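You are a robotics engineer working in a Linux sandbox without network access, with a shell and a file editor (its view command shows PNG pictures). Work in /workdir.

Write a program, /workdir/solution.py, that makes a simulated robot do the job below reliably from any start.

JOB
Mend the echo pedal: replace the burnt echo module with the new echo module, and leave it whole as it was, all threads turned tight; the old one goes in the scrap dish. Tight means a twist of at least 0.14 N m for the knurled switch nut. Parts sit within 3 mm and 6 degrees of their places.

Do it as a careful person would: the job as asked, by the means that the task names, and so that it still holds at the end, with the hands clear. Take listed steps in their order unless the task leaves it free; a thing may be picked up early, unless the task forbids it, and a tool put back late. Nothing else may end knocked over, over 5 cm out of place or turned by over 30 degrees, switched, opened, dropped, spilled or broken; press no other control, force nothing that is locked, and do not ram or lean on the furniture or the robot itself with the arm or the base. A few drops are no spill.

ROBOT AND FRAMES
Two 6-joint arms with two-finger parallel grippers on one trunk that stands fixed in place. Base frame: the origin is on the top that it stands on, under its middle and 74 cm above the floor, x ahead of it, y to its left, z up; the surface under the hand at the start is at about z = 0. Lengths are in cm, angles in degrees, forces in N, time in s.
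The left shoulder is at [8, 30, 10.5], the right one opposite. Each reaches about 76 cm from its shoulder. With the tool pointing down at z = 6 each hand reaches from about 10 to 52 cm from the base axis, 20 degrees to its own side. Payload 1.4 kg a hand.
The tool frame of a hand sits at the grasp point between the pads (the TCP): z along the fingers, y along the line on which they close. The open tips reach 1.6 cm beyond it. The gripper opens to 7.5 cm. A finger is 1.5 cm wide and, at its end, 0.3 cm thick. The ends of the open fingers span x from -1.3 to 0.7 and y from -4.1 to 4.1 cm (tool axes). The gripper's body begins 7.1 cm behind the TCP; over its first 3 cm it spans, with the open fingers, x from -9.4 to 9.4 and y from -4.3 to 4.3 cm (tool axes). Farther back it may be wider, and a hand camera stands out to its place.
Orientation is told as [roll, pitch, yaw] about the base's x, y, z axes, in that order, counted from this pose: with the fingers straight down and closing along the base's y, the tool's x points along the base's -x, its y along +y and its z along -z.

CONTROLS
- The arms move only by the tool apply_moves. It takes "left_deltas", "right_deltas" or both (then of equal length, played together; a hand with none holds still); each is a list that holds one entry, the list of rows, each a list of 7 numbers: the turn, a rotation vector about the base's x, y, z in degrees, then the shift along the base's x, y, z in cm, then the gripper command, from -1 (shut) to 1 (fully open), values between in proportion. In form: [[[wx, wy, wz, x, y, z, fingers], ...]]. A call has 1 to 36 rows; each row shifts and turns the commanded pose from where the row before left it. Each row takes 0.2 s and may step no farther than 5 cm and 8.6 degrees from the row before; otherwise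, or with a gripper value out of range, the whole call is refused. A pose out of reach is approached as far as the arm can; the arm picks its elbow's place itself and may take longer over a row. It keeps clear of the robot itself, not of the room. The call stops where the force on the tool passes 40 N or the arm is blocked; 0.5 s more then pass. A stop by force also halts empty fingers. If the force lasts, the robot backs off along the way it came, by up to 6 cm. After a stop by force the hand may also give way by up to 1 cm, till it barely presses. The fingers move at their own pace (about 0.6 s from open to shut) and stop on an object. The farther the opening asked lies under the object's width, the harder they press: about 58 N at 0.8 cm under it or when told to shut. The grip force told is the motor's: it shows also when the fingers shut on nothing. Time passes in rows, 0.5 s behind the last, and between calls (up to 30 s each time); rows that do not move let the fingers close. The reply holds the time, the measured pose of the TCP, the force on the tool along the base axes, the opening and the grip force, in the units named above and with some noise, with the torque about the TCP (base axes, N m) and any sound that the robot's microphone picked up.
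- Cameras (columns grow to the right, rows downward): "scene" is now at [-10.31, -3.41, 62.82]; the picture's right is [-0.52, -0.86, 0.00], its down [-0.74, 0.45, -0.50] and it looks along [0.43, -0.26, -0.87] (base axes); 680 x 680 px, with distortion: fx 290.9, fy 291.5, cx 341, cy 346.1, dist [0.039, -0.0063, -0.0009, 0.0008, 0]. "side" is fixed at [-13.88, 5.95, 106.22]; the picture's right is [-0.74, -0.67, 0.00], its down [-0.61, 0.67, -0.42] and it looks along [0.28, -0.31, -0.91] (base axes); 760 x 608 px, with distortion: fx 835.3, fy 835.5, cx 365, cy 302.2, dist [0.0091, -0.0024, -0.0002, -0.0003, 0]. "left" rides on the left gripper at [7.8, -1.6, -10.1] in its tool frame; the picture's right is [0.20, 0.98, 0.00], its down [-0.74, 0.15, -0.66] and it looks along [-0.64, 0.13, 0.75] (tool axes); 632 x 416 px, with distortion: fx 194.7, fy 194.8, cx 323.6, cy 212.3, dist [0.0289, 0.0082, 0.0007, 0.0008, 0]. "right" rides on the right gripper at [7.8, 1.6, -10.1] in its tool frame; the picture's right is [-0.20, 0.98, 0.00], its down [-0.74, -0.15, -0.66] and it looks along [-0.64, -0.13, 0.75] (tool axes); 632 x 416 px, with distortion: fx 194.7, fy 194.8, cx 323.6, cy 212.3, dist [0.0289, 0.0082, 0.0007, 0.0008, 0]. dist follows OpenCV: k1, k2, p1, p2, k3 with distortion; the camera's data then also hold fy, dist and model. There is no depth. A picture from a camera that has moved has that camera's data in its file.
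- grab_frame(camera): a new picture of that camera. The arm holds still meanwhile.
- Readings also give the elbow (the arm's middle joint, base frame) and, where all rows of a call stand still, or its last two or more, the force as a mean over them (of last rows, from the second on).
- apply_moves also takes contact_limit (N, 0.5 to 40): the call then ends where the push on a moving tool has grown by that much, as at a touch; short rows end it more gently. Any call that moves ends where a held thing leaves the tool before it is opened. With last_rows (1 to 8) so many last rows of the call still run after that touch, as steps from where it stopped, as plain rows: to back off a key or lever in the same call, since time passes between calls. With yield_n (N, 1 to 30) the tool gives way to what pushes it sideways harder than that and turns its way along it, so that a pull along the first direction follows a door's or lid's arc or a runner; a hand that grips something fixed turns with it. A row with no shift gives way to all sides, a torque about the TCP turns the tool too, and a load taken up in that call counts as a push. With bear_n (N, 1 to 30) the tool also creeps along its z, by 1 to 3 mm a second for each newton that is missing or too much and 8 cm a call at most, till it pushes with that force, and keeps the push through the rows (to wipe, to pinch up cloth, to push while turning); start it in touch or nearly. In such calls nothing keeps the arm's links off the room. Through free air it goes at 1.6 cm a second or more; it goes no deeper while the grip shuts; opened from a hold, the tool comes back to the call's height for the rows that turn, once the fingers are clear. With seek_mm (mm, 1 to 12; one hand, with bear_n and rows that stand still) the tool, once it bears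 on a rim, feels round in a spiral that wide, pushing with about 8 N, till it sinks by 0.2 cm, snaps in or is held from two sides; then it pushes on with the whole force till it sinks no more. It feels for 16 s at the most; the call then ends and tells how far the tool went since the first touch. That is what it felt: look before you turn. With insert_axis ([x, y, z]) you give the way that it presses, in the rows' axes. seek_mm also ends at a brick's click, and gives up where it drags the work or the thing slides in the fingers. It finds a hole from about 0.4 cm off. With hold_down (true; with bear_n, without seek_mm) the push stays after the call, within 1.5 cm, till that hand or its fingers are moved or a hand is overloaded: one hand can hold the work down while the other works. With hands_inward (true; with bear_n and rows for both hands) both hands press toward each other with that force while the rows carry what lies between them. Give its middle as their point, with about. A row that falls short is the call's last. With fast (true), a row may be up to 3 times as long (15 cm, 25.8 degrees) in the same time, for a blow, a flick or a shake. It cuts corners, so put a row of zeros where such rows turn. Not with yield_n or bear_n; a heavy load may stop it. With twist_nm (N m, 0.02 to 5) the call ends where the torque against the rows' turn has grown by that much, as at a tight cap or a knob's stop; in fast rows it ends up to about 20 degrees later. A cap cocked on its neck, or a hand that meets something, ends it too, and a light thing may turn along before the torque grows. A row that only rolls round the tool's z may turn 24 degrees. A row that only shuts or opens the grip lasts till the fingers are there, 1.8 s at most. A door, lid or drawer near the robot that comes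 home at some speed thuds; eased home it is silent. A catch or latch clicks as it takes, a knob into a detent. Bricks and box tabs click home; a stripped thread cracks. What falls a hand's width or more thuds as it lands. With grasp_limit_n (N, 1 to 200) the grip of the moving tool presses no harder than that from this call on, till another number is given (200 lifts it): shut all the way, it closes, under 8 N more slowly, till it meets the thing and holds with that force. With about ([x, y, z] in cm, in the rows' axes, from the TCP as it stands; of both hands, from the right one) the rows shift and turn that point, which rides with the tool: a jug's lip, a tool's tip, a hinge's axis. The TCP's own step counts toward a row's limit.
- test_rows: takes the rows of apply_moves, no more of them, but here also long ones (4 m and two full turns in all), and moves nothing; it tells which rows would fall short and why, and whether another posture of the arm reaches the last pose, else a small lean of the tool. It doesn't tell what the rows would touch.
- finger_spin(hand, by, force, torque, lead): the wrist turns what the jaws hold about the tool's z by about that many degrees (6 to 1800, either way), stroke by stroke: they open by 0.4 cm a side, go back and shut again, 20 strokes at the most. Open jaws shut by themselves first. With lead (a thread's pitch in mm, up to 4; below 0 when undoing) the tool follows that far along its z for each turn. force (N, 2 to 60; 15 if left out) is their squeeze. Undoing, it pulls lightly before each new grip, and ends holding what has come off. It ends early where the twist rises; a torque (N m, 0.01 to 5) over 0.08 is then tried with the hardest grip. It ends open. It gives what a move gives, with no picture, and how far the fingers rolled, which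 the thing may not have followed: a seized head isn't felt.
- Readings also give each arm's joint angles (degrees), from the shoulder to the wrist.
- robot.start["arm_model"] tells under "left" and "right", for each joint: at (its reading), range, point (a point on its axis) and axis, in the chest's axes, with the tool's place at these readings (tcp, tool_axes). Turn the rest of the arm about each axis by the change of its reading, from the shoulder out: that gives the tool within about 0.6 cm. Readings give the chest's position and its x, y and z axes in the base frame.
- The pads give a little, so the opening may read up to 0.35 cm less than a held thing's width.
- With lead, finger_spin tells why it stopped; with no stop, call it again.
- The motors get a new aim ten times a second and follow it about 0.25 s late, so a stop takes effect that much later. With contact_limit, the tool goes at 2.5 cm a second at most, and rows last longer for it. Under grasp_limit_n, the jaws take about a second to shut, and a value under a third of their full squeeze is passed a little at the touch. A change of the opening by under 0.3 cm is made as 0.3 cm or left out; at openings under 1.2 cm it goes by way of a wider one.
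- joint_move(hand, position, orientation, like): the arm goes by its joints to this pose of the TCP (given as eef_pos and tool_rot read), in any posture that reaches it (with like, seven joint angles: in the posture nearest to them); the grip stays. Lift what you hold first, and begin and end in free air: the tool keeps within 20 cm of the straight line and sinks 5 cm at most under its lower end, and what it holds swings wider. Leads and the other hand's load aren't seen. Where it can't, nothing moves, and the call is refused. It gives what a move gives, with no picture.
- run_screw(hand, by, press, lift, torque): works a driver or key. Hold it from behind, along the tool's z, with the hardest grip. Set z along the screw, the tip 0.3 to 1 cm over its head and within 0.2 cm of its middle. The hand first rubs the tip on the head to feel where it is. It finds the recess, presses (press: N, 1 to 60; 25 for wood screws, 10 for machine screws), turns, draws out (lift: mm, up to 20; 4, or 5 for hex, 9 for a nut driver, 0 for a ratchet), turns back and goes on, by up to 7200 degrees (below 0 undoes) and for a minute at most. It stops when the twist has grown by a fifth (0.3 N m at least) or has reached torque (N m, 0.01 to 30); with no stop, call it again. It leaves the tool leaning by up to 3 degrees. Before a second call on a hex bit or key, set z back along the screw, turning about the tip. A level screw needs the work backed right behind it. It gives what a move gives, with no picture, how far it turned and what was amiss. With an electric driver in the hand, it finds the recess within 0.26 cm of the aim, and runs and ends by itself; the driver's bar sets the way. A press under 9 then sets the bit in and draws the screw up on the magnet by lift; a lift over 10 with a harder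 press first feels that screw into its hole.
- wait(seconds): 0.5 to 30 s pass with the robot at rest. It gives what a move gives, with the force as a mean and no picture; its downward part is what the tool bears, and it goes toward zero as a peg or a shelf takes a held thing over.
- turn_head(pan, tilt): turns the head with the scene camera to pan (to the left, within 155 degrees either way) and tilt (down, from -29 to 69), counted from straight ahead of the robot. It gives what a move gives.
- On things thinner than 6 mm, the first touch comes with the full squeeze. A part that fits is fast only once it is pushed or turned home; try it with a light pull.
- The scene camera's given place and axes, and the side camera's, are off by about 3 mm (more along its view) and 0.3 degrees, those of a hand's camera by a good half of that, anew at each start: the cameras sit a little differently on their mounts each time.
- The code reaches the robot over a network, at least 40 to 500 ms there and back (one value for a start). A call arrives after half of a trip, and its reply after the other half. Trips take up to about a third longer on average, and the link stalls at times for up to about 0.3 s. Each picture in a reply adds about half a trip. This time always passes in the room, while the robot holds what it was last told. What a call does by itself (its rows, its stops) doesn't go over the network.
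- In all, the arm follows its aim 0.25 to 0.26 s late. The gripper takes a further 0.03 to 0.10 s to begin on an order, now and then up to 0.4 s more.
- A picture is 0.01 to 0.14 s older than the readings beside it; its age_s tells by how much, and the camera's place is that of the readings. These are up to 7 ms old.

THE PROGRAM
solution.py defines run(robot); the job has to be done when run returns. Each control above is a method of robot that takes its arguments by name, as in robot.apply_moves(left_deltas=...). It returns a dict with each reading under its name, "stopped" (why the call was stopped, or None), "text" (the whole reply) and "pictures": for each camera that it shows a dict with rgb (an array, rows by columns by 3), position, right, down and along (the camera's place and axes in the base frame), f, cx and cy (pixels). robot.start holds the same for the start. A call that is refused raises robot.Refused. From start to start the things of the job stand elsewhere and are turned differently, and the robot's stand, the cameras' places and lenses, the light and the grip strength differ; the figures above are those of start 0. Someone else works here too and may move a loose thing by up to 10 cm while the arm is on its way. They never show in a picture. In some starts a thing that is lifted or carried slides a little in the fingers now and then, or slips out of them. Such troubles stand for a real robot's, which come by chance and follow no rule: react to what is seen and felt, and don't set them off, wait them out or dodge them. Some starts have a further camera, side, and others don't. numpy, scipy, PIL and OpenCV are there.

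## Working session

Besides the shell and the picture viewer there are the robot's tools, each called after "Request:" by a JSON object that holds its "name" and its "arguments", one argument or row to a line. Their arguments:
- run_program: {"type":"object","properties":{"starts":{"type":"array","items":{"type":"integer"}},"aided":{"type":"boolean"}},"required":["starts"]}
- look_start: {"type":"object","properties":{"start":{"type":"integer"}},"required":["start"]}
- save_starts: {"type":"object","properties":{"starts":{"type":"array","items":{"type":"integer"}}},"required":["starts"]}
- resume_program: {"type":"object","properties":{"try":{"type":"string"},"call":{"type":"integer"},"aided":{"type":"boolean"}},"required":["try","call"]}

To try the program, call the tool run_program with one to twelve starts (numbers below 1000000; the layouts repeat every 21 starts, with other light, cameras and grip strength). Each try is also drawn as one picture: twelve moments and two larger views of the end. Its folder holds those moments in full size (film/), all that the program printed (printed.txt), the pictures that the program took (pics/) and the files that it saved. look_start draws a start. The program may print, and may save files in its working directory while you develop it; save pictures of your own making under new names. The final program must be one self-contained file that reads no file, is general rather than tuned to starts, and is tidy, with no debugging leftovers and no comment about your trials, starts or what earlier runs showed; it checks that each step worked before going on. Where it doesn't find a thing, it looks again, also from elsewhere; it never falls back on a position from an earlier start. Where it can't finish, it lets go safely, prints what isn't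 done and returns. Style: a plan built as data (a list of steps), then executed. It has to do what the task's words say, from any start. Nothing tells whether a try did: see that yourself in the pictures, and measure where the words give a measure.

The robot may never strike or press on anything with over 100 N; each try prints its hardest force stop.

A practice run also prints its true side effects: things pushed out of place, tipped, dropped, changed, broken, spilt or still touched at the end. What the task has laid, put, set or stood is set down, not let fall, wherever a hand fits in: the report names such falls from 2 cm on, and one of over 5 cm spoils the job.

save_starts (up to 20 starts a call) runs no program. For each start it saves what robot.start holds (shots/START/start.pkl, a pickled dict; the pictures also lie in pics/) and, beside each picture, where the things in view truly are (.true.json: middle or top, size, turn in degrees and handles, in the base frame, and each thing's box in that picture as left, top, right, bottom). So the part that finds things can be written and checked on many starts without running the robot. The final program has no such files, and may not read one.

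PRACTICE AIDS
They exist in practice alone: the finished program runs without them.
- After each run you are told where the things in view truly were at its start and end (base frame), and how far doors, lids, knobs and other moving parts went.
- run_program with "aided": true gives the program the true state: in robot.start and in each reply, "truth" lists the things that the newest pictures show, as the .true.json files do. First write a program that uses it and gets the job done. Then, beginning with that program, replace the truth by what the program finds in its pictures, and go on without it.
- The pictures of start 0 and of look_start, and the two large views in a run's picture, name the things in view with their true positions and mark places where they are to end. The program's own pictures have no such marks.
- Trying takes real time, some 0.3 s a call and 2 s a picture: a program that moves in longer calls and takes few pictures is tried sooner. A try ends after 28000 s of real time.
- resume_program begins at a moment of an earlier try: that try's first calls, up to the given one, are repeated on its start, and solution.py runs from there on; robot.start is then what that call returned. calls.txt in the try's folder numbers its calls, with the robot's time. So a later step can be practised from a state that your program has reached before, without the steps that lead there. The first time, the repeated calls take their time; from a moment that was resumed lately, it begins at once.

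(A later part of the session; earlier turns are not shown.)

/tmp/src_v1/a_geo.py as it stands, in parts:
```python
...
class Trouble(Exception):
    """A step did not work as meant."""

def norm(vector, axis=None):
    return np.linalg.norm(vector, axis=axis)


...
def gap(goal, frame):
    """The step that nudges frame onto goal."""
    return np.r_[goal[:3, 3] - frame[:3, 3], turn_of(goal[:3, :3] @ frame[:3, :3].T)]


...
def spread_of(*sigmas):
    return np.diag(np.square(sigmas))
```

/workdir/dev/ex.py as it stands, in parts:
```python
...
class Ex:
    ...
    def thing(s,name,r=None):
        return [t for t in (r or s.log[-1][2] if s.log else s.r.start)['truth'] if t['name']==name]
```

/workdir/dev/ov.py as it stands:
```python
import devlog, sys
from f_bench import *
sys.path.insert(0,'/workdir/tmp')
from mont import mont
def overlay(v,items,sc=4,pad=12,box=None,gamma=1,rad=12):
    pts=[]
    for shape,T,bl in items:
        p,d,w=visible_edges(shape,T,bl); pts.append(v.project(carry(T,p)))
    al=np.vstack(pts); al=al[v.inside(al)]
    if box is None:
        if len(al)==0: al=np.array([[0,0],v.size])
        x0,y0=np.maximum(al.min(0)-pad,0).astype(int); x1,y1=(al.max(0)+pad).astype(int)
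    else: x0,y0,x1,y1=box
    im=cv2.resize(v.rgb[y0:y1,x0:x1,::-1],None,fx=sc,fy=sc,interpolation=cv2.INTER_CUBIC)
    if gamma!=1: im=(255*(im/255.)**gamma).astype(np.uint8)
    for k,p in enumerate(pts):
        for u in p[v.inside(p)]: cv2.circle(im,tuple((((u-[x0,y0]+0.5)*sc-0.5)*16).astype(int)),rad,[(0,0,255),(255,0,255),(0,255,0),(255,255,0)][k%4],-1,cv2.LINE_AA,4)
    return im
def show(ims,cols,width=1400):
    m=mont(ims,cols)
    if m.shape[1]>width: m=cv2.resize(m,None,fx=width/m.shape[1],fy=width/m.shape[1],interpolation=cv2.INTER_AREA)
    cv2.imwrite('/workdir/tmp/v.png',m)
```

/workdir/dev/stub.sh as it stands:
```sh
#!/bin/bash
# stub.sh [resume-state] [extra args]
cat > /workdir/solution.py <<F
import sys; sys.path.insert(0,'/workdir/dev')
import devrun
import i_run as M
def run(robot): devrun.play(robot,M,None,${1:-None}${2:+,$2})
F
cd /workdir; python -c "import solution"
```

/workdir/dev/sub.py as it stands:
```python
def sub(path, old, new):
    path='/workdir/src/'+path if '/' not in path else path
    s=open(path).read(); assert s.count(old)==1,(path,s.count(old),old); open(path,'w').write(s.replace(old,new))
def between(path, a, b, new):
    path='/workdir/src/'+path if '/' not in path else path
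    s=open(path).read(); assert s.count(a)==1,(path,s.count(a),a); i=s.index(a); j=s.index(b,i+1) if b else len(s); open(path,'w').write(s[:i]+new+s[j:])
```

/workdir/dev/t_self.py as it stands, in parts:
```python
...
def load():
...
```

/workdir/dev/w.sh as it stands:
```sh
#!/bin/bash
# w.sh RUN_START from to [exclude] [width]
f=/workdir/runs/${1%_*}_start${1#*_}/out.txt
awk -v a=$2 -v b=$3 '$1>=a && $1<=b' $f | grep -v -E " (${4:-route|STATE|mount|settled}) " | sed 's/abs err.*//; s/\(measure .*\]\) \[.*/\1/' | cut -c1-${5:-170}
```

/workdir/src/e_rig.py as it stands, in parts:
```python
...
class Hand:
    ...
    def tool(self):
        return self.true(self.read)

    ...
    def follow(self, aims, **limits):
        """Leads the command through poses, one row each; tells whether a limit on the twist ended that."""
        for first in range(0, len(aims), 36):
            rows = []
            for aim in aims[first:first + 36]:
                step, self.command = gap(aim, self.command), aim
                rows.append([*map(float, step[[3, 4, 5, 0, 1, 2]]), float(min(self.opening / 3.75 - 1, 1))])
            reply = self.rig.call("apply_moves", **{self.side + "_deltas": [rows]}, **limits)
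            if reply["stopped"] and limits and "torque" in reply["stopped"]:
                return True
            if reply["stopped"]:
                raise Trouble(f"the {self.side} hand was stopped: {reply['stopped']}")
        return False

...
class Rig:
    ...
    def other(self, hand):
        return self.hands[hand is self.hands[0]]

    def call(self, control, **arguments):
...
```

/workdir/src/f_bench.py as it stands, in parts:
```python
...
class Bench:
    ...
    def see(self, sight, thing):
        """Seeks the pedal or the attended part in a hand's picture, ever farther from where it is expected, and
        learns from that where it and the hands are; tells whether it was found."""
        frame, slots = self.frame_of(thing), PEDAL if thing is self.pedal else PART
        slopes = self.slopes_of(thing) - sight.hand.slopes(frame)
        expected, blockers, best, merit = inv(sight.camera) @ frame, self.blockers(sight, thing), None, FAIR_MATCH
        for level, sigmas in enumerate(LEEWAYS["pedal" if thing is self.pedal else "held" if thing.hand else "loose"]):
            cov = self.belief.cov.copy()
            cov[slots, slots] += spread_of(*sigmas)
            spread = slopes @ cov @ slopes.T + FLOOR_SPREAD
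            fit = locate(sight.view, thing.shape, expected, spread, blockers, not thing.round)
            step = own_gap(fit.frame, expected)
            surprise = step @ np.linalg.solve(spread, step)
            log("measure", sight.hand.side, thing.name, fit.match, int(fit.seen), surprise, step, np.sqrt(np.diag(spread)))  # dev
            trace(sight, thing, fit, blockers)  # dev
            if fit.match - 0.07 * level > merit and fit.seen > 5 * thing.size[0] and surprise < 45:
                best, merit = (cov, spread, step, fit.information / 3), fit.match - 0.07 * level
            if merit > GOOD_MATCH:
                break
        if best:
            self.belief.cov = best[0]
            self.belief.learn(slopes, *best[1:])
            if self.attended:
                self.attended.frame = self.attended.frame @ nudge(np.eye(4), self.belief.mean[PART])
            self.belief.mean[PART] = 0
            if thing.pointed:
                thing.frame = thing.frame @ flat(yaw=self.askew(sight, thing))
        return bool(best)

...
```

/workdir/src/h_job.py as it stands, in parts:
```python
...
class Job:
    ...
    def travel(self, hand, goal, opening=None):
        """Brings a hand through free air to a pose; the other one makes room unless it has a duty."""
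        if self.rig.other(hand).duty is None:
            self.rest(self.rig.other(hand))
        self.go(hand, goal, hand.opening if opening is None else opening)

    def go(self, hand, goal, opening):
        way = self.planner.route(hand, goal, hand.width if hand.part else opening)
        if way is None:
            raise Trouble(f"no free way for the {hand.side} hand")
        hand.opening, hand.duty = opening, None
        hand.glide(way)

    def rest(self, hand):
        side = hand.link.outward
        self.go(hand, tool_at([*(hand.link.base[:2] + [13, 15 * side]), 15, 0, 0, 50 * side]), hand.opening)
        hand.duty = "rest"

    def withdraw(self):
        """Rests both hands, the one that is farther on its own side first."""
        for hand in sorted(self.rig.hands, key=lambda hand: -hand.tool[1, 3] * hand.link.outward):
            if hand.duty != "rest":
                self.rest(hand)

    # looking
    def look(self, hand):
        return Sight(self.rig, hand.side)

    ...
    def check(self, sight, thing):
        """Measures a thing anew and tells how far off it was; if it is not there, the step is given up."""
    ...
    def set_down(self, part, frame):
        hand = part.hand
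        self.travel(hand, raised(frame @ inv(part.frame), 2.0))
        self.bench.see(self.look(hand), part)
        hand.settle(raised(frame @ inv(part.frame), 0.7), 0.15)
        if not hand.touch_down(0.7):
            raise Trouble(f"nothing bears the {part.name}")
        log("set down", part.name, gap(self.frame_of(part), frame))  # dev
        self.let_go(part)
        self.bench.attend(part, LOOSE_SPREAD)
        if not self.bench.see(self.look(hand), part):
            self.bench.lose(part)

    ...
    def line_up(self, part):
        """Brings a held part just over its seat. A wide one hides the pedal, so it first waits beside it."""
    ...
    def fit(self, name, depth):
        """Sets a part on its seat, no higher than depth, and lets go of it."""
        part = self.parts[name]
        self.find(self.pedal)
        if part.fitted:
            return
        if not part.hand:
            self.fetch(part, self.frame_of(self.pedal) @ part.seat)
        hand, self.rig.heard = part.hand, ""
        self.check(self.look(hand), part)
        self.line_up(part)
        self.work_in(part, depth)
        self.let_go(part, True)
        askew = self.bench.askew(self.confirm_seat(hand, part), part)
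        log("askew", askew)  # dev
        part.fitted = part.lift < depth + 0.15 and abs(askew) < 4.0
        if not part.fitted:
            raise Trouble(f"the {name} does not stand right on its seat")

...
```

View /workdir/runs/038_start1/film/09_97s.png

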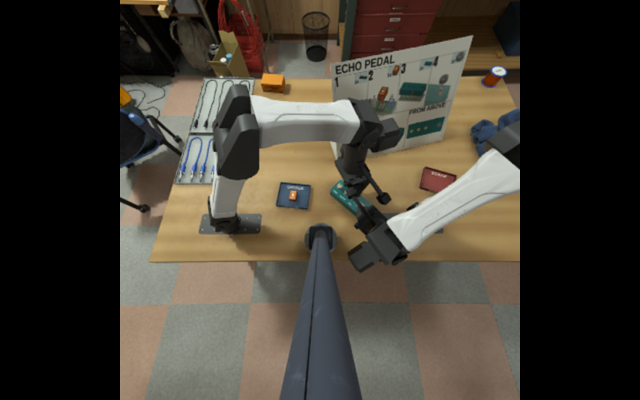

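```bash
cd /workdir; grep -n -E "TROUBLE|!!" runs/038_start5/out.txt | grep -v -E "heard: (pop|snap)" | cut -c1-220 | head -20; echo; for s in 0 3 7 9; do echo == $s; grep -E "TROUBLE" runs/038_start$s/out.txt | cut -c1-200; done
```

```text
402:425    !! apply_moves (stopped in row 7 (right hand): the held thing left the tool; the commanded pose is now the measured one)
403:425 TROUBLE fit the right hand was stopped: stopped in row 7 (right hand): the held thing left the tool; the commanded pose is now the measured one
467:479 TROUBLE fit the cover does not go onto its seat
513:531 TROUBLE fit the cover does not go onto its seat
539:552 TROUBLE fit the cover does not go onto its seat
589:600 TROUBLE fit the cover is not where it was
615:620 TROUBLE fit the cover does not go onto its seat

== 0
670 TROUBLE plug_in the knob 1 does not stand right on its seat
== 3
371 TROUBLE plug_in the right hand did not get to its goal
678 TROUBLE plug_in the knob 1 does not stand right on its seat
== 7
762 TROUBLE plug_in the knob 2 is not where it was
786 TROUBLE plug_in the knob 2 does not stand right on its seat
== 9
694 TROUBLE plug_in the knob 1 does not stand right on its seat
768 TROUBLE plug_in apply_moves was refused: row 1 steps farther than a row can; nothing moved
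773 TROUBLE plug_in the knob 2 is not where it was
```

```bash
cd /workdir; dev/w.sh 038_7 735 790 'route|STATE|mount|settled|touch' 190
```

```text
738 measure left pedal 0.79 300 0.66 [0.02 -0.04 -0.04 -0.02 -0.04 -0.14]
742    !! apply_moves (heard: snap)
742 holding left [0.46 -0.55 23.36] [0.08 -0.04 0.04 -0.08 0.04 -0.13]
745 measure left pedal 0.79 302 0.13 [-0.01 -0.07 -0.03 -0.10 -0.01 -0.01]
745 gauge knob 1 0.96 50.50 [-0.06 -0.04 -0.00 0.04 -0.06 0.00] was 0.15
745    TRUTH seat knob 1 believed [0.00 0.00 0.00 0.00 0.00 0.00] true [0.03 0.00 0.00 1.00] tilt 0 
745 == plug_in knob 2 0.45
745 best left [-6.33 -4.28 0.00] 0.40
747 measure left knob 2 0.79 55 1.13 [-0.47 0.02 -0.15 -0.33 0.25 0.10]
747 pointer 0.52 -4.00 3.80
750 measure left knob 2 0.83 55 0.24 [-0.02 -0.06 0.02 -0.01 0.04 -0.13]
750 pointer 0.64 -8.00 7.92
755 measure left knob 2 0.64 55 2.83 [0.05 -0.10 0.05 0.00 0.04 0.64]
755 measure left knob 2 0.62 55 0.02 [0.11 -0.10 -0.00 0.00 -0.02 0.32]
755 pointer 0.68 -6.00 5.79
760 shut knob 2 1.57 1.70
762 measure left knob 2 0.41 21 0.04 [0.02 0.00 0.01 -0.02 -0.02 0.00]
762 measure left knob 2 0.45 40 5.33 [-0.42 0.39 -0.13 0.02 -3.67 -0.11]
762 TROUBLE plug_in the knob 2 is not where it was
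764 measure left knob 2 0.58 21 0.07 [0.03 0.00 -0.00 -0.02 0.01 -0.03]
764 measure left knob 2 0.77 22 1.50 [0.05 -0.02 -0.06 1.83 5.83 -0.06]
764 pointer 0.64 12.00 -4.56
766 measure left knob 2 0.84 21 0.28 [-0.02 0.04 -0.01 0.18 1.59 -0.00]
766 pointer 0.59 4.00 -4.95
766 measure left pedal 0.81 210 0.91 [0.10 -0.11 0.10 0.05 -0.19 -0.16]
766    TRUTH observe knob 2 believed [-0.17 0.14 2.31 0.72 1.52 -0.88] true [-0.14 0.24 2.30 -6.00] tilt 6 
769 measure left knob 2 0.61 21 0.05 [-0.01 0.00 0.02 -0.21 0.34 0.01]
769 measure left knob 2 0.66 20 0.19 [0.02 0.04 0.08 -0.28 -1.46 0.02]
769 pointer 0.59 6.00 -5.89
769 measure left pedal 0.80 205 0.21 [-0.00 0.02 0.03 0.05 -0.04 0.11]
769    TRUTH observe knob 2 believed [0.07 0.10 1.60 -0.05 0.62 -0.04] true [0.17 0.22 1.60 -5.00] tilt 7 
772 measure left knob 2 0.81 21 0.10 [-0.05 0.00 0.05 -0.15 0.06 0.04]
772 pointer 0.54 8.00 -8.02
772 measure left pedal 0.78 200 0.21 [0.01 -0.01 0.01 0.02 -0.12 0.00]
772    TRUTH observe knob 2 believed [-0.05 0.15 1.31 -0.18 0.08 0.23] true [0.05 0.29 1.30 -5.00] tilt 8 
777 measure left knob 2 0.76 21 0.14 [0.01 0.00 -0.03 0.10 0.35 -0.02]
777 pointer 0.59 6.00 -5.94
777 measure left pedal 0.77 199 0.95 [0.06 -0.04 -0.01 -0.01 -0.05 -0.21]
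777    TRUTH observe knob 2 believed [0.05 0.16 1.01 0.15 0.07 0.30] true [0.17 0.22 1.00 -5.00] tilt 8 
777 borne [0.05 0.16 1.01 0.15 0.07 0.30] [0.30 0.50 5.10]
782 measure left knob 2 0.81 21 0.13 [-0.02 0.02 0.02 0.06 -0.29 0.01]
782 pointer 0.47 8.00 -6.84
782 measure left pedal 0.78 193 0.38 [-0.01 0.01 0.01 0.13 -0.10 -0.00]
782    TRUTH observe knob 2 believed [-0.11 -0.04 0.37 -0.79 -0.02 1.36] true [0.00 0.07 0.30 -3.00] tilt 9 
782 borne [-0.11 -0.04 0.37 -0.79 -0.02 1.36] [1.90 -2.50 6.50]
786 measure left pedal 0.86 291 1.44 [-0.06 0.05 0.01 0.21 -0.04 0.05]
786 gauge knob 2 1.00 55.50 [-0.01 -0.03 0.07 0.01 -0.03 0.00] was 0.00
786    TRUTH seat knob 2 believed [0.00 0.00 0.07 0.00 0.00 0.00] true [0.00 0.07 0.10 -13.00] tilt 0 
786 pointer 0.50 -16.00 0.26
786 askew -15.74
786 TROUBLE plug_in the knob 2 does not stand right on its seat
787 best left [-6.10 -4.23 0.00] 0.39
789 measure left pedal 0.91 286 0.63 [0.05 0.05 0.01 0.25 -0.08 -0.09]
```

```bash
cd /workdir; cat dev/tr.py; ls runs/038_start7/tr | sed -n '/075/,/079/p' | head -40; grep -n "TRUTH observe knob" runs/038_start*/out.txt | sed 's/.*start\([0-9]*\).*txt:[0-9]*:/\1 /; s/abs err.*//' | awk '{print $1,$2,$6,$(NF-2),$NF}' | awk '{k=$1" "$3; if(k!=p){printf "\n%s @%s:",k,$2; p=k}; printf " %s/%s",$4,$5}' | tr -d ']'
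```

```text
"""python tr.py RUN glob... : shows traced fits"""
import sys,glob,pickle; sys.path.insert(0,'/workdir/dev')
from ov import *
def crop(d,size=460,dots=True):
    px=d['px']; h,w=d['rgb'].shape[:2]; px=px[(px[:,0]>0)&(px[:,0]<w)&(px[:,1]>0)&(px[:,1]<h)]
    if len(px)==0: px=np.array([[0,0],[w,h]])
    c=(px.min(0)+px.max(0))/2; r=max(np.ptp(px,axis=0).max()/2+8,36); sc=size/(2*r)
    M=np.array([[sc,0,size/2-sc*c[0]],[0,sc,size/2-sc*c[1]]])
    im=cv2.warpAffine(d['rgb'][...,::-1],M,(size,size),flags=cv2.INTER_CUBIC)
    if dots:
        for u in px@M[:,:2].T+M[:,2]: cv2.circle(im,tuple((u*16).astype(int)),14,(0,0,255),-1,cv2.LINE_AA,4)
    return im
if __name__=='__main__':
    run=glob.glob(f'/workdir/runs/{int(sys.argv[1].split("_")[0]):03d}_*{sys.argv[1].partition("_")[2]}')[0]; ims=[]
    raw='-r' in sys.argv; full='-f' in sys.argv
    for g in [a for a in sys.argv[2:] if a[0]!='-']:
        g=f'{int(g):04d}*' if g.isdigit() else g
        for f in sorted(glob.glob(f'{run}/tr/{g}*')):
            d=pickle.load(open(f,'rb'))
            if full:
                im=d['rgb'][...,::-1].copy()
                for u in d['px']: cv2.circle(im,tuple((u*16).astype(int)),8,(0,0,255),-1,cv2.LINE_AA,4)
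            else: im=crop(d,dots=not raw)
            cv2.putText(im,f'{f.split("/")[-1][:-4]} {d["match"]:.2f}',(4,16),0,0.55,(0,255,255),2); ims.append(im)
    show(ims[:12],2 if full else 3 if len(ims)<=9 else 4)
0750_knob2.pkl
0755_knob2.pkl
0762_knob2.pkl
0764_knob2.pkl
0766_knob2.pkl
0766_pedal.pkl
0769_knob2.pkl
0769_pedal.pkl
0772_knob2.pkl
0772_pedal.pkl
0777_knob2.pkl
0777_pedal.pkl
0782_knob2.pkl
0782_pedal.pkl
0786_knob2.pkl
0786_pedal.pkl
0789_pedal.pkl
0792_pedal.pkl

0 1 @650: 6.00/6 6.00/8 6.00/8 6.00/8 6.00/9 0.00/0 0.00/0 0.00/0 -2.00/0
0 2 @736: 0.00/1 0.00/0 0.00/1 0.00/1
0 3 @786: -1.00/0 0.00/0 0.00/1 -1.00/1
3 1 @650: 3.00/1 6.00/0 4.00/0 4.00/0 5.00/0 5.00/1 5.00/1 1.00/1 -1.00/1 -1.00/1 -1.00/0 0.00/1
3 2 @749: 0.00/0 0.00/0 0.00/0 0.00/0 0.00/0 0.00/0
3 3 @804: -1.00/1 0.00/0 -1.00/0 -1.00/0 0.00/1
7 1 @710: 6.00/1 1.00/1 -1.00/1 -1.00/1 0.00/1
7 2 @766: -6.00/6 -5.00/7 -5.00/8 -5.00/8 -3.00/9 -4.00/3 0.00/5 5.00/2 3.00/2 3.00/1
7 3 @857: 2.00/1 3.00/1 2.00/1 3.00/1
9 1 @676: 9.00/1 -6.00/6 -7.00/7 -6.00/7 -3.00/7 -1.00/8 -1.00/8 -1.00/8 -2.00/9
9 2 @755: 1.00/0 0.00/0 2.00/0 1.00/0 -4.00/6 -3.00/7 1.00/2 2.00/1
9 3 @852: -6.00/8 -5.00/9 1.00/2 2.00/1 1.00/0 2.00/1 1.00/1
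```

```bash
cd /workdir; python dev/tr.py 38_start7 0755_k* 0762_k* 0764_k* 0766_k* 0772_k* 0782_k* -r
```

```text
(no output)
```

View /workdir/tmp/v.png

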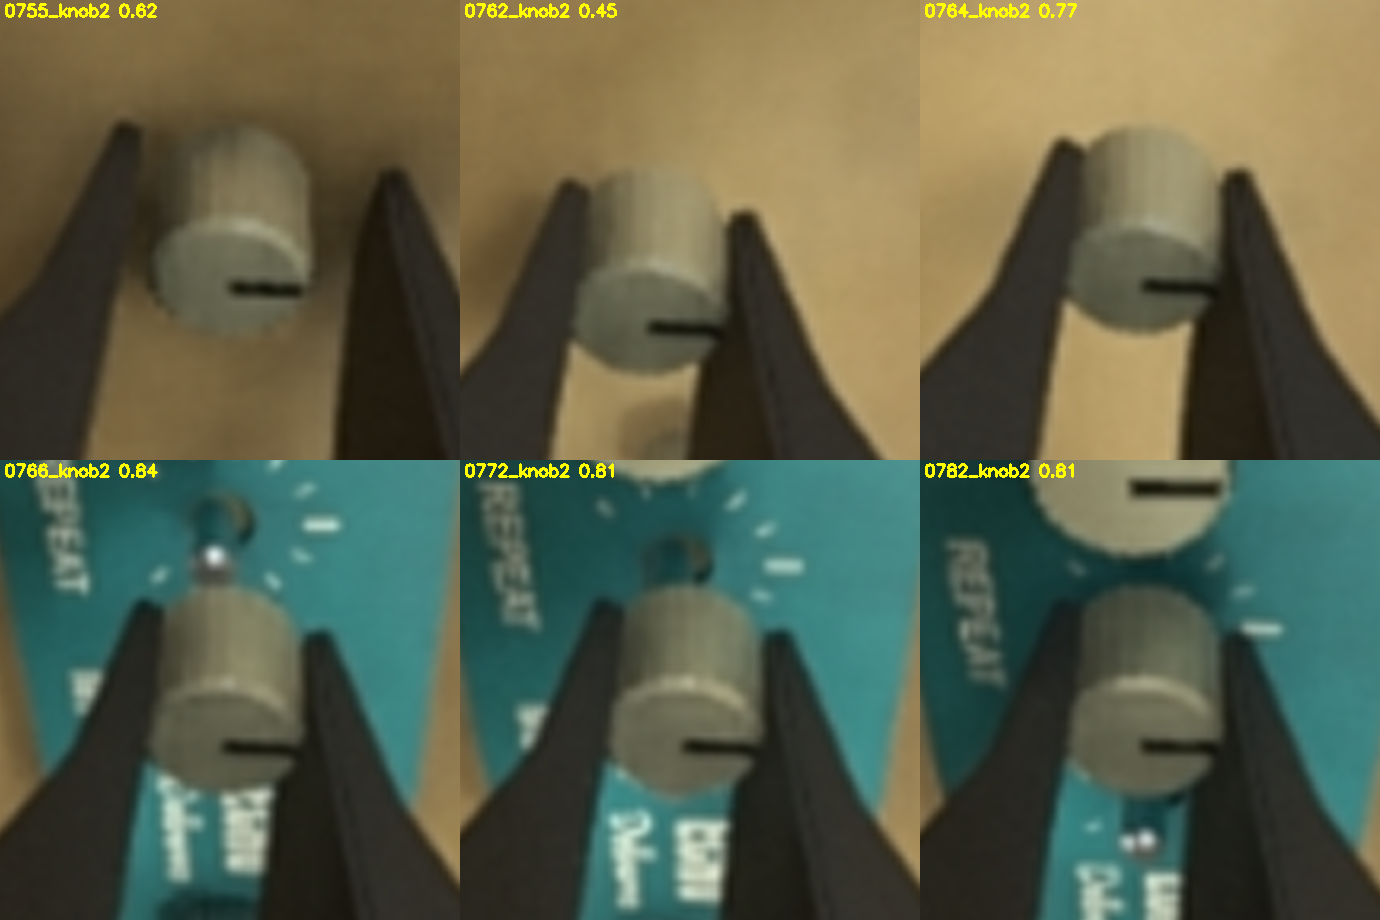

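```bash
cd /workdir; for s in 0 3 7 9; do echo == $s; grep -E "TRUTH seat knob|askew" runs/038_start$s/out.txt | awk '$1>600' | sed 's/believed.*true/true/; s/abs err.*//' | cut -c1-100; done | grep -v "askew 0.00" | paste - - - | cut -c1-230
```

```text
== 0	670    TRUTH seat knob 1 true [0.05 -0.12 0.10 5.00] tilt 0 	670 askew 5.20
708    TRUTH seat knob 1 true [0.07 -0.02 0.10 -1.00] tilt 0 	708 askew -2.98	721    TRUTH seat knob 1 true [0.05 -0.12 0.00 -1.00] tilt 0 
754    TRUTH seat knob 2 true [0.05 0.02 0.10 0.00] tilt 0 	754 askew -0.73	767    TRUTH seat knob 2 true [0.03 -0.08 0.00 0.00] tilt 0 
805    TRUTH seat knob 3 true [-0.00 -0.04 0.10 -1.00] tilt 0 	805 askew -1.87	819    TRUTH seat knob 3 true [-0.00 -0.04 0.00 -1.00] tilt 0 
== 3	678    TRUTH seat knob 1 true [0.04 -0.10 0.10 5.00] tilt 0 	678 askew 6.96
717    TRUTH seat knob 1 true [0.07 -0.00 0.10 0.00] tilt 0 	717 askew 0.85	730    TRUTH seat knob 1 true [0.04 -0.10 0.00 0.00] tilt 0 
773    TRUTH seat knob 2 true [0.00 -0.08 0.10 0.00] tilt 0 	773 askew 0.05	787    TRUTH seat knob 2 true [0.00 -0.08 0.00 -1.00] tilt 0 
826    TRUTH seat knob 3 true [-0.01 -0.07 0.10 0.00] tilt 0 	826 askew 0.91	839    TRUTH seat knob 3 true [-0.01 -0.07 0.00 0.00] tilt 0 
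== 7	731    TRUTH seat knob 1 true [0.03 0.00 0.10 1.00] tilt 0 	731 askew 1.19
745    TRUTH seat knob 1 true [0.03 0.00 0.00 1.00] tilt 0 	786    TRUTH seat knob 2 true [0.00 0.07 0.10 -13.00] tilt 0 	786 askew -15.74
827    TRUTH seat knob 2 true [0.00 0.02 0.10 3.00] tilt 0 	827 askew 2.84	840    TRUTH seat knob 2 true [0.00 0.02 0.00 2.00] tilt 0 
875    TRUTH seat knob 3 true [-0.01 0.05 0.10 1.00] tilt 0 	875 askew 0.43	888    TRUTH seat knob 3 true [-0.01 0.05 0.00 2.00] tilt 0 
== 9	694    TRUTH seat knob 1 true [-0.00 0.07 0.10 -19.00] tilt 0 	694 askew -19.12
728    TRUTH seat knob 1 true [0.00 -0.02 0.10 -4.00] tilt 0 	728 askew -1.10	740    TRUTH seat knob 1 true [0.10 0.08 0.00 -4.00] tilt 0 
821    TRUTH seat knob 2 true [0.00 0.04 0.10 2.00] tilt 0 	821 askew 1.53	833    TRUTH seat knob 2 true [0.00 0.04 0.00 2.00] tilt 0 
879    TRUTH seat knob 3 true [0.10 0.02 0.10 1.00] tilt 0 	879 askew 0.42	891    TRUTH seat knob 3 true [-0.00 0.01 0.00 0.00] tilt 0 
```

```bash
cd /workdir; for s in 0 3 7 9; do echo == $s; grep -E " (stroke|holder)" runs/038_start$s/out.txt | awk '$1>450' | tail -22 | sed 's/stroke \([^ ]*\) \([A-Za-z]*\) \[[^]]* \([^ ]*\)\] \[[^]]*\] \[[^]]* \([^ ]*\)\].*/S \1 \2 lead \3 Mz \4/; s/holder \[.*\] \[\([^ ]*\) \([^ ]*\) .*/H \1 \2/' | paste - - - - | cut -c1-200; done; cat runs/038_start7/printed.txt | tail -5
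```

```text
== 0
578 S 0.18 False lead 0.68 Mz 0.10	584 S 0.12 False lead 0.68 Mz 0.09	590 S 0.07 False lead 0.95 Mz 0.10	597 S 0.04 False lead 1.17 Mz 0.16
605 S 0.00 True lead 0.00 Mz 0.02	605 holder after stop [1.60 -2.80 1.70]	613 S 0.00 False lead 1.76 Mz 0.31	613 H 0.01 0.00
614 S 0.00 False lead 2.08 Mz 0.23	614 H 0.00 0.00	615 S 0.00 False lead 1.69 Mz 0.27	615 H 0.01 0.00
616 S 0.00 False lead 2.18 Mz 0.34	616 H 0.01 0.00	617 S 0.00 False lead 2.07 Mz 0.18	617 H 0.01 0.00
618 S 0.00 False lead 2.56 Mz 0.32	618 H 0.01 0.00	619 S 0.00 False lead 2.55 Mz 0.41	619 H 0.01 0.00
620 S 0.00 False lead 2.65 Mz 0.46	620 H 0.01 0.00		
== 3
536 S 0.50 False lead 1.10 Mz -0.03	543 S 0.49 False lead 0.39 Mz 0.10	550 S 0.42 False lead 1.11 Mz 0.07	558 S 0.35 False lead 1.05 Mz 0.08
566 S 0.32 False lead 0.89 Mz 0.10	572 S 0.29 False lead 0.69 Mz 0.13	579 S 0.28 False lead 0.70 Mz 0.15	588 S 0.21 False lead 1.03 Mz 0.10
595 S 0.20 False lead 0.39 Mz 0.08	602 S 0.12 False lead 0.83 Mz 0.11	610 S 0.08 True lead 0.00 Mz -0.06	610 holder after stop [0.60 0.90 2.60]
619 S 0.07 False lead 0.52 Mz 0.08	619 H 0.01 0.00	620 S 0.07 False lead 2.22 Mz 0.23	620 H 0.00 0.00
621 S 0.07 False lead 2.66 Mz 0.38	621 H 0.00 0.00	622 S 0.07 False lead 3.18 Mz 0.38	622 H 0.00 0.00
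623 S 0.07 False lead 3.59 Mz 0.40	623 H 0.01 0.00		
== 7
618 S 0.48 False lead 1.21 Mz 0.08	627 S 0.42 False lead 1.34 Mz 0.11	636 S 0.40 False lead 1.61 Mz 0.13	645 S 0.42 False lead 1.10 Mz 0.03
653 S 0.36 False lead 1.37 Mz 0.05	662 S 0.31 False lead 1.14 Mz 0.10	670 S 0.27 True lead 0.00 Mz 0.08	670 holder after stop [-0.10 0.50 0.40]
677 S 0.28 False lead 1.41 Mz 0.08	677 H 0.00 -0.01	678 S 0.28 False lead 2.08 Mz 0.34	678 H 0.01 -0.01
679 S 0.28 False lead 2.16 Mz 0.28	679 H 0.00 -0.01	680 S 0.28 False lead 2.40 Mz 0.30	680 H 0.01 -0.02
681 S 0.28 False lead 2.72 Mz 0.34	681 H 0.03 -0.02	682 S 0.28 False lead 2.74 Mz 0.30	682 H 0.03 -0.02
683 S 0.28 False lead 2.68 Mz 0.42	683 H 0.05 -0.04		
== 9
635 S 0.18 True lead 0.00 Mz 0.04	635 holder after stop [-0.50 0.50 0.30]	644 S 0.09 False lead -0.04 Mz -0.02	644 H 0.00 0.00
645 S 0.09 False lead 0.66 Mz 0.09	645 H 0.00 0.00	646 S 0.09 False lead 1.98 Mz 0.35	646 H 0.00 0.00
647 S 0.09 False lead 2.04 Mz 0.35	647 H 0.01 -0.01	648 S 0.09 False lead 2.32 Mz 0.27	648 H 0.01 -0.01
649 S 0.09 False lead 2.42 Mz 0.25	649 H 0.01 -0.01	650 S 0.09 False lead 2.42 Mz 0.32	650 H 0.01 -0.01
651 S 0.09 False lead 2.43 Mz 0.32	651 H 0.01 -0.01	652 S 0.09 False lead 2.74 Mz 0.34	652 H 0.02 -0.01
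653 S 0.09 False lead 2.95 Mz 0.48	653 H 0.02 -0.01		
plug_in: the knob 2 is not where it was
plug_in: the knob 2 does not stand right on its seat
done 1260.6
```

```bash
cd /workdir; grep -E "TRUTH seat nut" runs/038_start7/out.txt | awk '$1>560' | sed 's/believed \[[^ ]* [^ ]* \([^ ]*\) .*true/bel \1 true/; s/abs err.*pedal/pedal/' | cut -c1-120 | tail -14; grep -E "gauge nut" runs/038_start7/out.txt | tail -5; cat > dev/ped.py <<'E'
import sys,glob,pickle,numpy as np
for f in sorted(glob.glob(f'/workdir/runs/{sys.argv[1].replace("_","_start")}/state*.pkl'),key=lambda f:int(f.split('state')[-1][:-4])):
    s=pickle.load(open(f,'rb')); print(s['n'],s['k'],np.round(s['mean'][26:29],1),end=' | ')
print()
E
for s in 0 3 7 9; do python dev/ped.py 038_$s; done
```

```text
571    TRUTH seat nut bel 0.61 true [-0.06 0.06 0.45 149.00] tilt 0 pedal [0.10 -0.43 1.34] 0
580    TRUTH seat nut bel 0.59 true [-0.06 0.06 0.35 14.00] tilt 0 pedal [0.10 -0.43 1.33] 0
586    TRUTH seat nut bel 0.58 true [-0.05 -0.04 0.35 -121.00] tilt 0 pedal [0.10 -0.43 1.31] 0
595    TRUTH seat nut bel 0.53 true [-0.05 0.07 0.25 104.00] tilt 0 pedal [0.19 -0.43 2.27] 0
604    TRUTH seat nut bel 0.51 true [-0.04 -0.03 0.25 -32.00] tilt 0 pedal [0.19 -0.43 2.25] 0
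613    TRUTH seat nut bel 0.48 true [0.08 -0.11 0.25 -167.00] tilt 0 pedal [0.19 -0.52 2.22] 0
622    TRUTH seat nut bel 0.42 true [0.08 -0.00 0.15 59.00] tilt 0 pedal [0.29 -0.52 3.19] 0
631    TRUTH seat nut bel 0.40 true [0.08 -0.00 0.15 -76.00] tilt 0 pedal [0.28 -0.52 3.17] 0
640    TRUTH seat nut bel 0.42 true [-0.02 0.09 0.15 150.00] tilt 0 pedal [0.38 -0.51 4.12] 0
649    TRUTH seat nut bel 0.36 true [-0.00 -0.01 0.05 14.00] tilt 0 pedal [0.38 -0.51 4.10] 0
657    TRUTH seat nut bel 0.31 true [0.01 -0.11 0.05 -121.00] tilt 0 pedal [0.37 -0.51 4.07] 0
666    TRUTH seat nut bel 0.27 true [-0.00 0.10 0.05 105.00] tilt 0 pedal [0.47 -0.50 5.04] 0
674    TRUTH seat nut bel 0.28 true [0.01 -0.11 -0.05 55.00] tilt 0 pedal [0.76 -0.60 4.01] 0
687    TRUTH seat nut bel 0.20 true [0.06 0.03 -0.05 32.00] tilt 0 pedal [0.89 -0.85 3.96] 0
649 gauge nut 0.88 39.90 [0.00 -0.01 0.36 0.02 -0.01 -0.00] was 0.42
657 gauge nut 0.89 39.90 [-0.00 -0.01 0.31 0.02 -0.01 -0.00] was 0.36
666 gauge nut 0.84 38.70 [-0.00 -0.01 0.27 0.02 -0.01 -0.00] was 0.31
674 gauge nut 0.84 38.70 [0.01 -0.00 0.28 0.01 0.00 -0.00] was 0.27
687 gauge nut 0.95 40.80 [0.00 -0.01 0.20 0.01 -0.01 0.00] was 0.28
0 0 [0. 0. 0.] | 13 1 [ 22.5 -24.6 -75.1] | 20 2 [ 22.2 -24.6 -73.2] | 27 3 [ 21.6 -24.7 -73.9] | 53 4 [ 21.4 -24.8 -74. ] | 67 5 [ 21.3 -24.7 -74.1] | 97 6 [ 21.4 -24.8 -74. ] | 111 7 [ 21.4 -24.8 -74. ] | 139 8 [ 21.4 -24.8 -74.1] | 152 9 [ 21.4 -24.8 -74.1] | 284 10 [ 21.3 -24.9 -74.8] | 298 11 [ 21.3 -24.9 -74.8] | 316 12 [ 21.  -24.7 -75.4] | 326 13 [ 21.1 -24.7 -75.4] | 349 14 [ 21.2 -24.7 -76.7] | 364 15 [ 21.2 -24.7 -76.7] | 417 16 [ 21.2 -24.9 -76.8] | 459 17 [ 21.1 -24.9 -76.7] | 628 18 [ 21.1 -24.8 -77.7] | 721 19 [ 20.9 -24.7 -76.2] | 767 20 [ 20.8 -24.7 -76.2] | 819 21 [ 20.7 -24.8 -76.1] |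 820 22 [ 20.7 -24.8 -76.1] | 
0 0 [0. 0. 0.] | 13 1 [ 23.5 -16.5 -70.1] | 20 2 [ 23.3 -16.4 -69.4] | 27 3 [ 24.  -16.2 -68.6] | 54 4 [ 24.  -16.  -68.6] | 69 5 [ 24.  -16.1 -68.6] | 96 6 [ 24.  -16.1 -68.5] | 109 7 [ 24.  -16.1 -68.5] | 139 8 [ 24.1 -16.1 -68.9] | 153 9 [ 24.  -16.1 -68.9] | 279 10 [ 24.  -16.1 -68.8] | 293 11 [ 24.1 -16.1 -68.8] | 312 12 [ 24.1 -16.  -68.9] | 322 13 [ 24.2 -16.  -68.8] | 353 14 [ 24.2 -16.  -68.3] | 368 15 [ 24.2 -16.  -68.3] | 422 16 [ 24.2 -16.  -68.3] | 462 17 [ 24.2 -16.  -68.2] | 630 18 [ 24.2 -16.1 -69. ] | 730 19 [ 24.3 -16.  -69. ] | 787 20 [ 24.2 -16.  -68.4] | 839 21 [ 24.2 -16.  -68.3] | 840 22 [ 24.2 -16.  -68.3] | 
0 0 [0. 0. 0.] | 9 1 [ 14.5  13.3 -94.5] | 15 2 [ 14.4  12.6 -93.2] | 22 3 [ 13.9  12.6 -94.8] | 52 4 [ 13.9  12.6 -95.1] | 65 5 [ 13.9  12.6 -95.1] | 90 6 [ 13.8  12.6 -95.7] | 104 7 [ 13.7  12.6 -95.7] | 134 8 [ 13.8  12.6 -95.6] | 148 9 [ 13.8  12.6 -95.6] | 297 10 [ 13.7  12.5 -95.7] | 312 11 [ 13.7  12.5 -95.7] | 335 12 [ 13.7  12.5 -95.7] | 345 13 [ 13.7  12.5 -95.7] | 370 14 [ 13.6  12.5 -95.7] | 387 15 [ 13.6  12.5 -95.7] | 442 16 [ 13.7  12.4 -95.8] | 482 17 [ 13.7  12.4 -95.8] | 689 18 [ 13.5  12.4 -99. ] | 745 19 [  13.3   12.8 -102.8] | 840 20 [  13.1   12.9 -103.4] | 888 21 [  12.9   13.  -103.7] | 889 22 [  12.9   13.  -103.7] | 
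0 0 [0. 0. 0.] | 6 1 [ 16.3  13.2 -88.4] | 12 2 [ 16.6  13.4 -88.5] | 19 3 [ 16.8  13.4 -87.9] | 45 4 [ 16.9  13.4 -87.4] | 59 5 [ 16.9  13.5 -87.4] | 84 6 [ 16.9  13.5 -87.5] | 98 7 [ 16.9  13.5 -87.5] | 124 8 [ 16.9  13.5 -87.3] | 138 9 [ 16.9  13.5 -87.3] | 277 10 [ 16.9  13.6 -86.5] | 291 11 [ 17.   13.6 -86.5] | 313 12 [ 16.9  13.4 -85. ] | 323 13 [ 17.   13.4 -85.1] | 348 14 [ 16.9  13.3 -84.5] | 365 15 [ 17.   13.4 -84.4] | 413 16 [ 17.   13.3 -84.3] | 456 17 [ 17.   13.3 -84.2] | 659 18 [ 16.7  12.7 -88. ] | 740 19 [ 16.3  13.  -94. ] | 833 20 [ 16.2  13.  -93.4] | 891 21 [ 16.2  13.2 -93.2] | 892 22 [ 16.2  13.2 -93.2] | 
```

```bash
cd /workdir; dev/w.sh 038_5 418 445 'STATE|mount|touch' 200; dev/w.sh 038_3 364 378 'STATE|mount|touch' 260
```

```text
418 measure right cover 0.98 176 1.50 [-0.08 0.03 0.01 0.13 -0.12 -0.02]
421 settled right [-0.01 0.01 0.01 -0.08 0.19 -0.09]
422 shut cover 5.74 5.80
424 measure right cover 0.99 139 1.48 [0.03 0.01 0.16 0.14 0.30 -0.18]
424 route right [6.08 0.00 0.00 0.00] 0.00
425    !! apply_moves (stopped in row 7 (right hand): the held thing left the tool; the commanded pose is now the measured one)
425 TROUBLE fit the right hand was stopped: stopped in row 7 (right hand): the held thing left the tool; the commanded pose is now the measured one
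427 spot cover ()
428 spot cover ()
429 spot cover ()
429 route right [8.59 0.00 0.00 0.00] 0.00
430 route left [13.00 -0.42 4.67 -0.28] 0.00
432 spot cover ()
433 spot cover ((0.68 284.80 [17.24 7.93 0.66]) (0.67 284.80 [17.41 8.24 0.39]))
433 best right [180.00 -1.60 -0.08] 0.25
433 route left [12.98 0.00 0.00 0.00] 0.00
434 route right [6.42 0.00 0.00 0.00] 0.00
436 measure right cover 0.73 210 4.46 [0.35 -0.28 0.59 -0.89 -0.44 -1.62]
436 measure right cover 0.73 210 4.24 [0.35 -0.28 0.59 -0.90 -0.42 -1.62]
438 settled right [0.02 0.00 -0.05 0.19 0.22 -0.17]
439 measure right cover 0.74 212 1.84 [0.04 -0.03 0.11 -0.12 -0.33 -0.05]
439 measure right cover 0.75 212 1.68 [0.04 -0.04 0.11 -0.14 -0.33 -0.05]
443 settled right [0.16 -0.00 0.09 0.01 -0.29 -0.16]
444 measure right cover 0.80 212 5.26 [-0.12 0.08 0.15 -0.06 0.12 -0.18]
364 set down burnt module [0.02 0.02 0.14 -0.13 0.12 0.09]
368 measure right burnt module 0.93 76 0.26 [0.06 -0.04 -0.08 0.23 -0.01 -0.09]
368 == plug_in new module 0.25
369 spot new module ()
370 spot new module ((0.84 76.00 [18.68 0.20 0.31]))
370 best right [-180.00 -3.61 0.00] 0.24
370 route right [7.44 0.00 0.00 0.00] 0.00
371    !! apply_moves (right hand out of reach, approached as far as the arm can: row 7 (row 7: the arm would meet the robot's body; short by 1.0 cm and 1.0 degrees))
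371 TROUBLE plug_in the right hand did not get to its goal
372 best right [170.32 -3.61 0.00] 0.24
372 route right [6.46 0.00 0.00 0.00] 0.00
374 measure right new module 0.90 81 1.30 [-0.62 0.28 0.13 0.15 0.52 -1.35]
377 settled right [0.02 0.02 0.08 0.08 -0.03 -0.04]
378 measure right new module 0.89 81 0.36 [-0.09 -0.00 0.01 0.05 0.12 -0.07]
```

```bash
cd /workdir; python dev/tr.py 38_start5 0424* 0436* -f; sed -n '424,427p' runs/038_start5/calls.txt | cut -c1-600
```

```text
424 657.7 s grab_frame
425 660.5 s apply_moves
426 661.5 s apply_moves
427 661.5 s grab_frame
```

View /workdir/tmp/v.png

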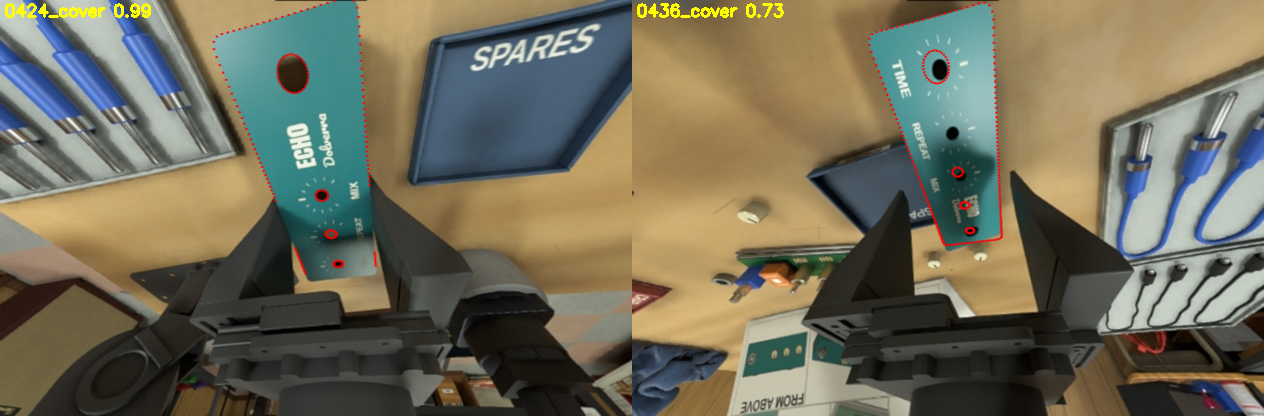

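```bash
cd /workdir; cat > tmp/e.py <<'E'
import sys; sys.path.insert(0,'dev')
from sub import *
sub('h_job.py','''        if self.rig.other(hand).duty is None:
            self.rest(self.rig.other(hand))
        self.go(hand, goal''','''        if self.rig.other(hand).duty is None:
            self.make_room(self.rig.other(hand))
        self.go(hand, goal''')
sub('h_job.py','''            raise Trouble(f"no free way for the {hand.side} hand")''','''            raise NoWay(f"no free way for the {hand.side} hand")''')
sub('h_job.py','''    def withdraw(self):
        """Rests both hands, the one that is farther on its own side first."""
        for hand in sorted(self.rig.hands, key=lambda hand: -hand.tool[1, 3] * hand.link.outward):
            if hand.duty != "rest":
                self.rest(hand)
''','''    def make_room(self, hand):
        """Rests a hand; if the other one hems it in, that one leaves first."""
        try:
            self.rest(hand)
        except NoWay:
            self.rest(self.rig.other(hand))
            self.rest(hand)

    def withdraw(self):
        """Rests both hands, the one that is farther on its own side first."""
        for hand in sorted(self.rig.hands, key=lambda hand: -hand.tool[1, 3] * hand.link.outward):
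            if hand.duty != "rest":
                self.make_room(hand)
''')
sub('a_geo.py','''def norm(vector''','''class NoWay(Trouble):
    """A hand cannot get through to where it should go."""


def norm(vector''')
sub('e_rig.py','''        for first in range(0, len(aims), 36):
            rows = []
            for aim in aims[first:first + 36]:
                step, self.command = gap(aim, self.command), aim
                rows.append([*map(float, step[[3, 4, 5, 0, 1, 2]]), float(min(self.opening / 3.75 - 1, 1))])
            reply = self.rig.call("apply_moves", **{self.side + "_deltas": [rows]}, **limits)
''','''        rows = []
        for aim in aims:
            step, self.command = gap(aim, self.command), aim
            count = 1 + int(max(norm(step[:3]) / 4.5, norm(step[3:]) / 8.4))
            rows += [[*map(float, step[[3, 4, 5, 0, 1, 2]] / count), float(min(self.opening / 3.75 - 1, 1))]] * count
        for first in range(0, len(rows), 36):
            reply = self.rig.call("apply_moves", **{self.side + "_deltas": [rows[first:first + 36]]}, **limits)
''')
sub('e_rig.py','''"""Leads the command through poses, one row each; tells''','''"""Leads the command through poses, mostly one row each; tells''')
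sub('e_rig.py','''            if reply["stopped"]:
                raise Trouble(f"the {self.side} hand was stopped''','''            if reply["stopped"]:
                raise Trouble(f"the {self.side} hand was stopped''')
sub('f_bench.py','''            cov[slots, slots] += spread_of(*sigmas)
''','''            cov[slots, slots] += spread_of(*np.minimum(sigmas, 0.5 if thing.round and thing.hand else 99))
''')
sub('h_job.py','''        self.check(self.look(hand), part)
        self.line_up(part)''','''        self.bench.see(self.look(hand), part)
        self.line_up(part)''')
E
python tmp/e.py; grep -n "except self.robot.Refused" -A3 src/e_rig.py; dev/stub.sh
```

```text
199:        except self.robot.Refused as refusal:
200-            raise Trouble(f"{control} was refused: {refusal}") from refusal
201-        if "left_eef_pos" in reply:
202-            for hand in self.hands:
```

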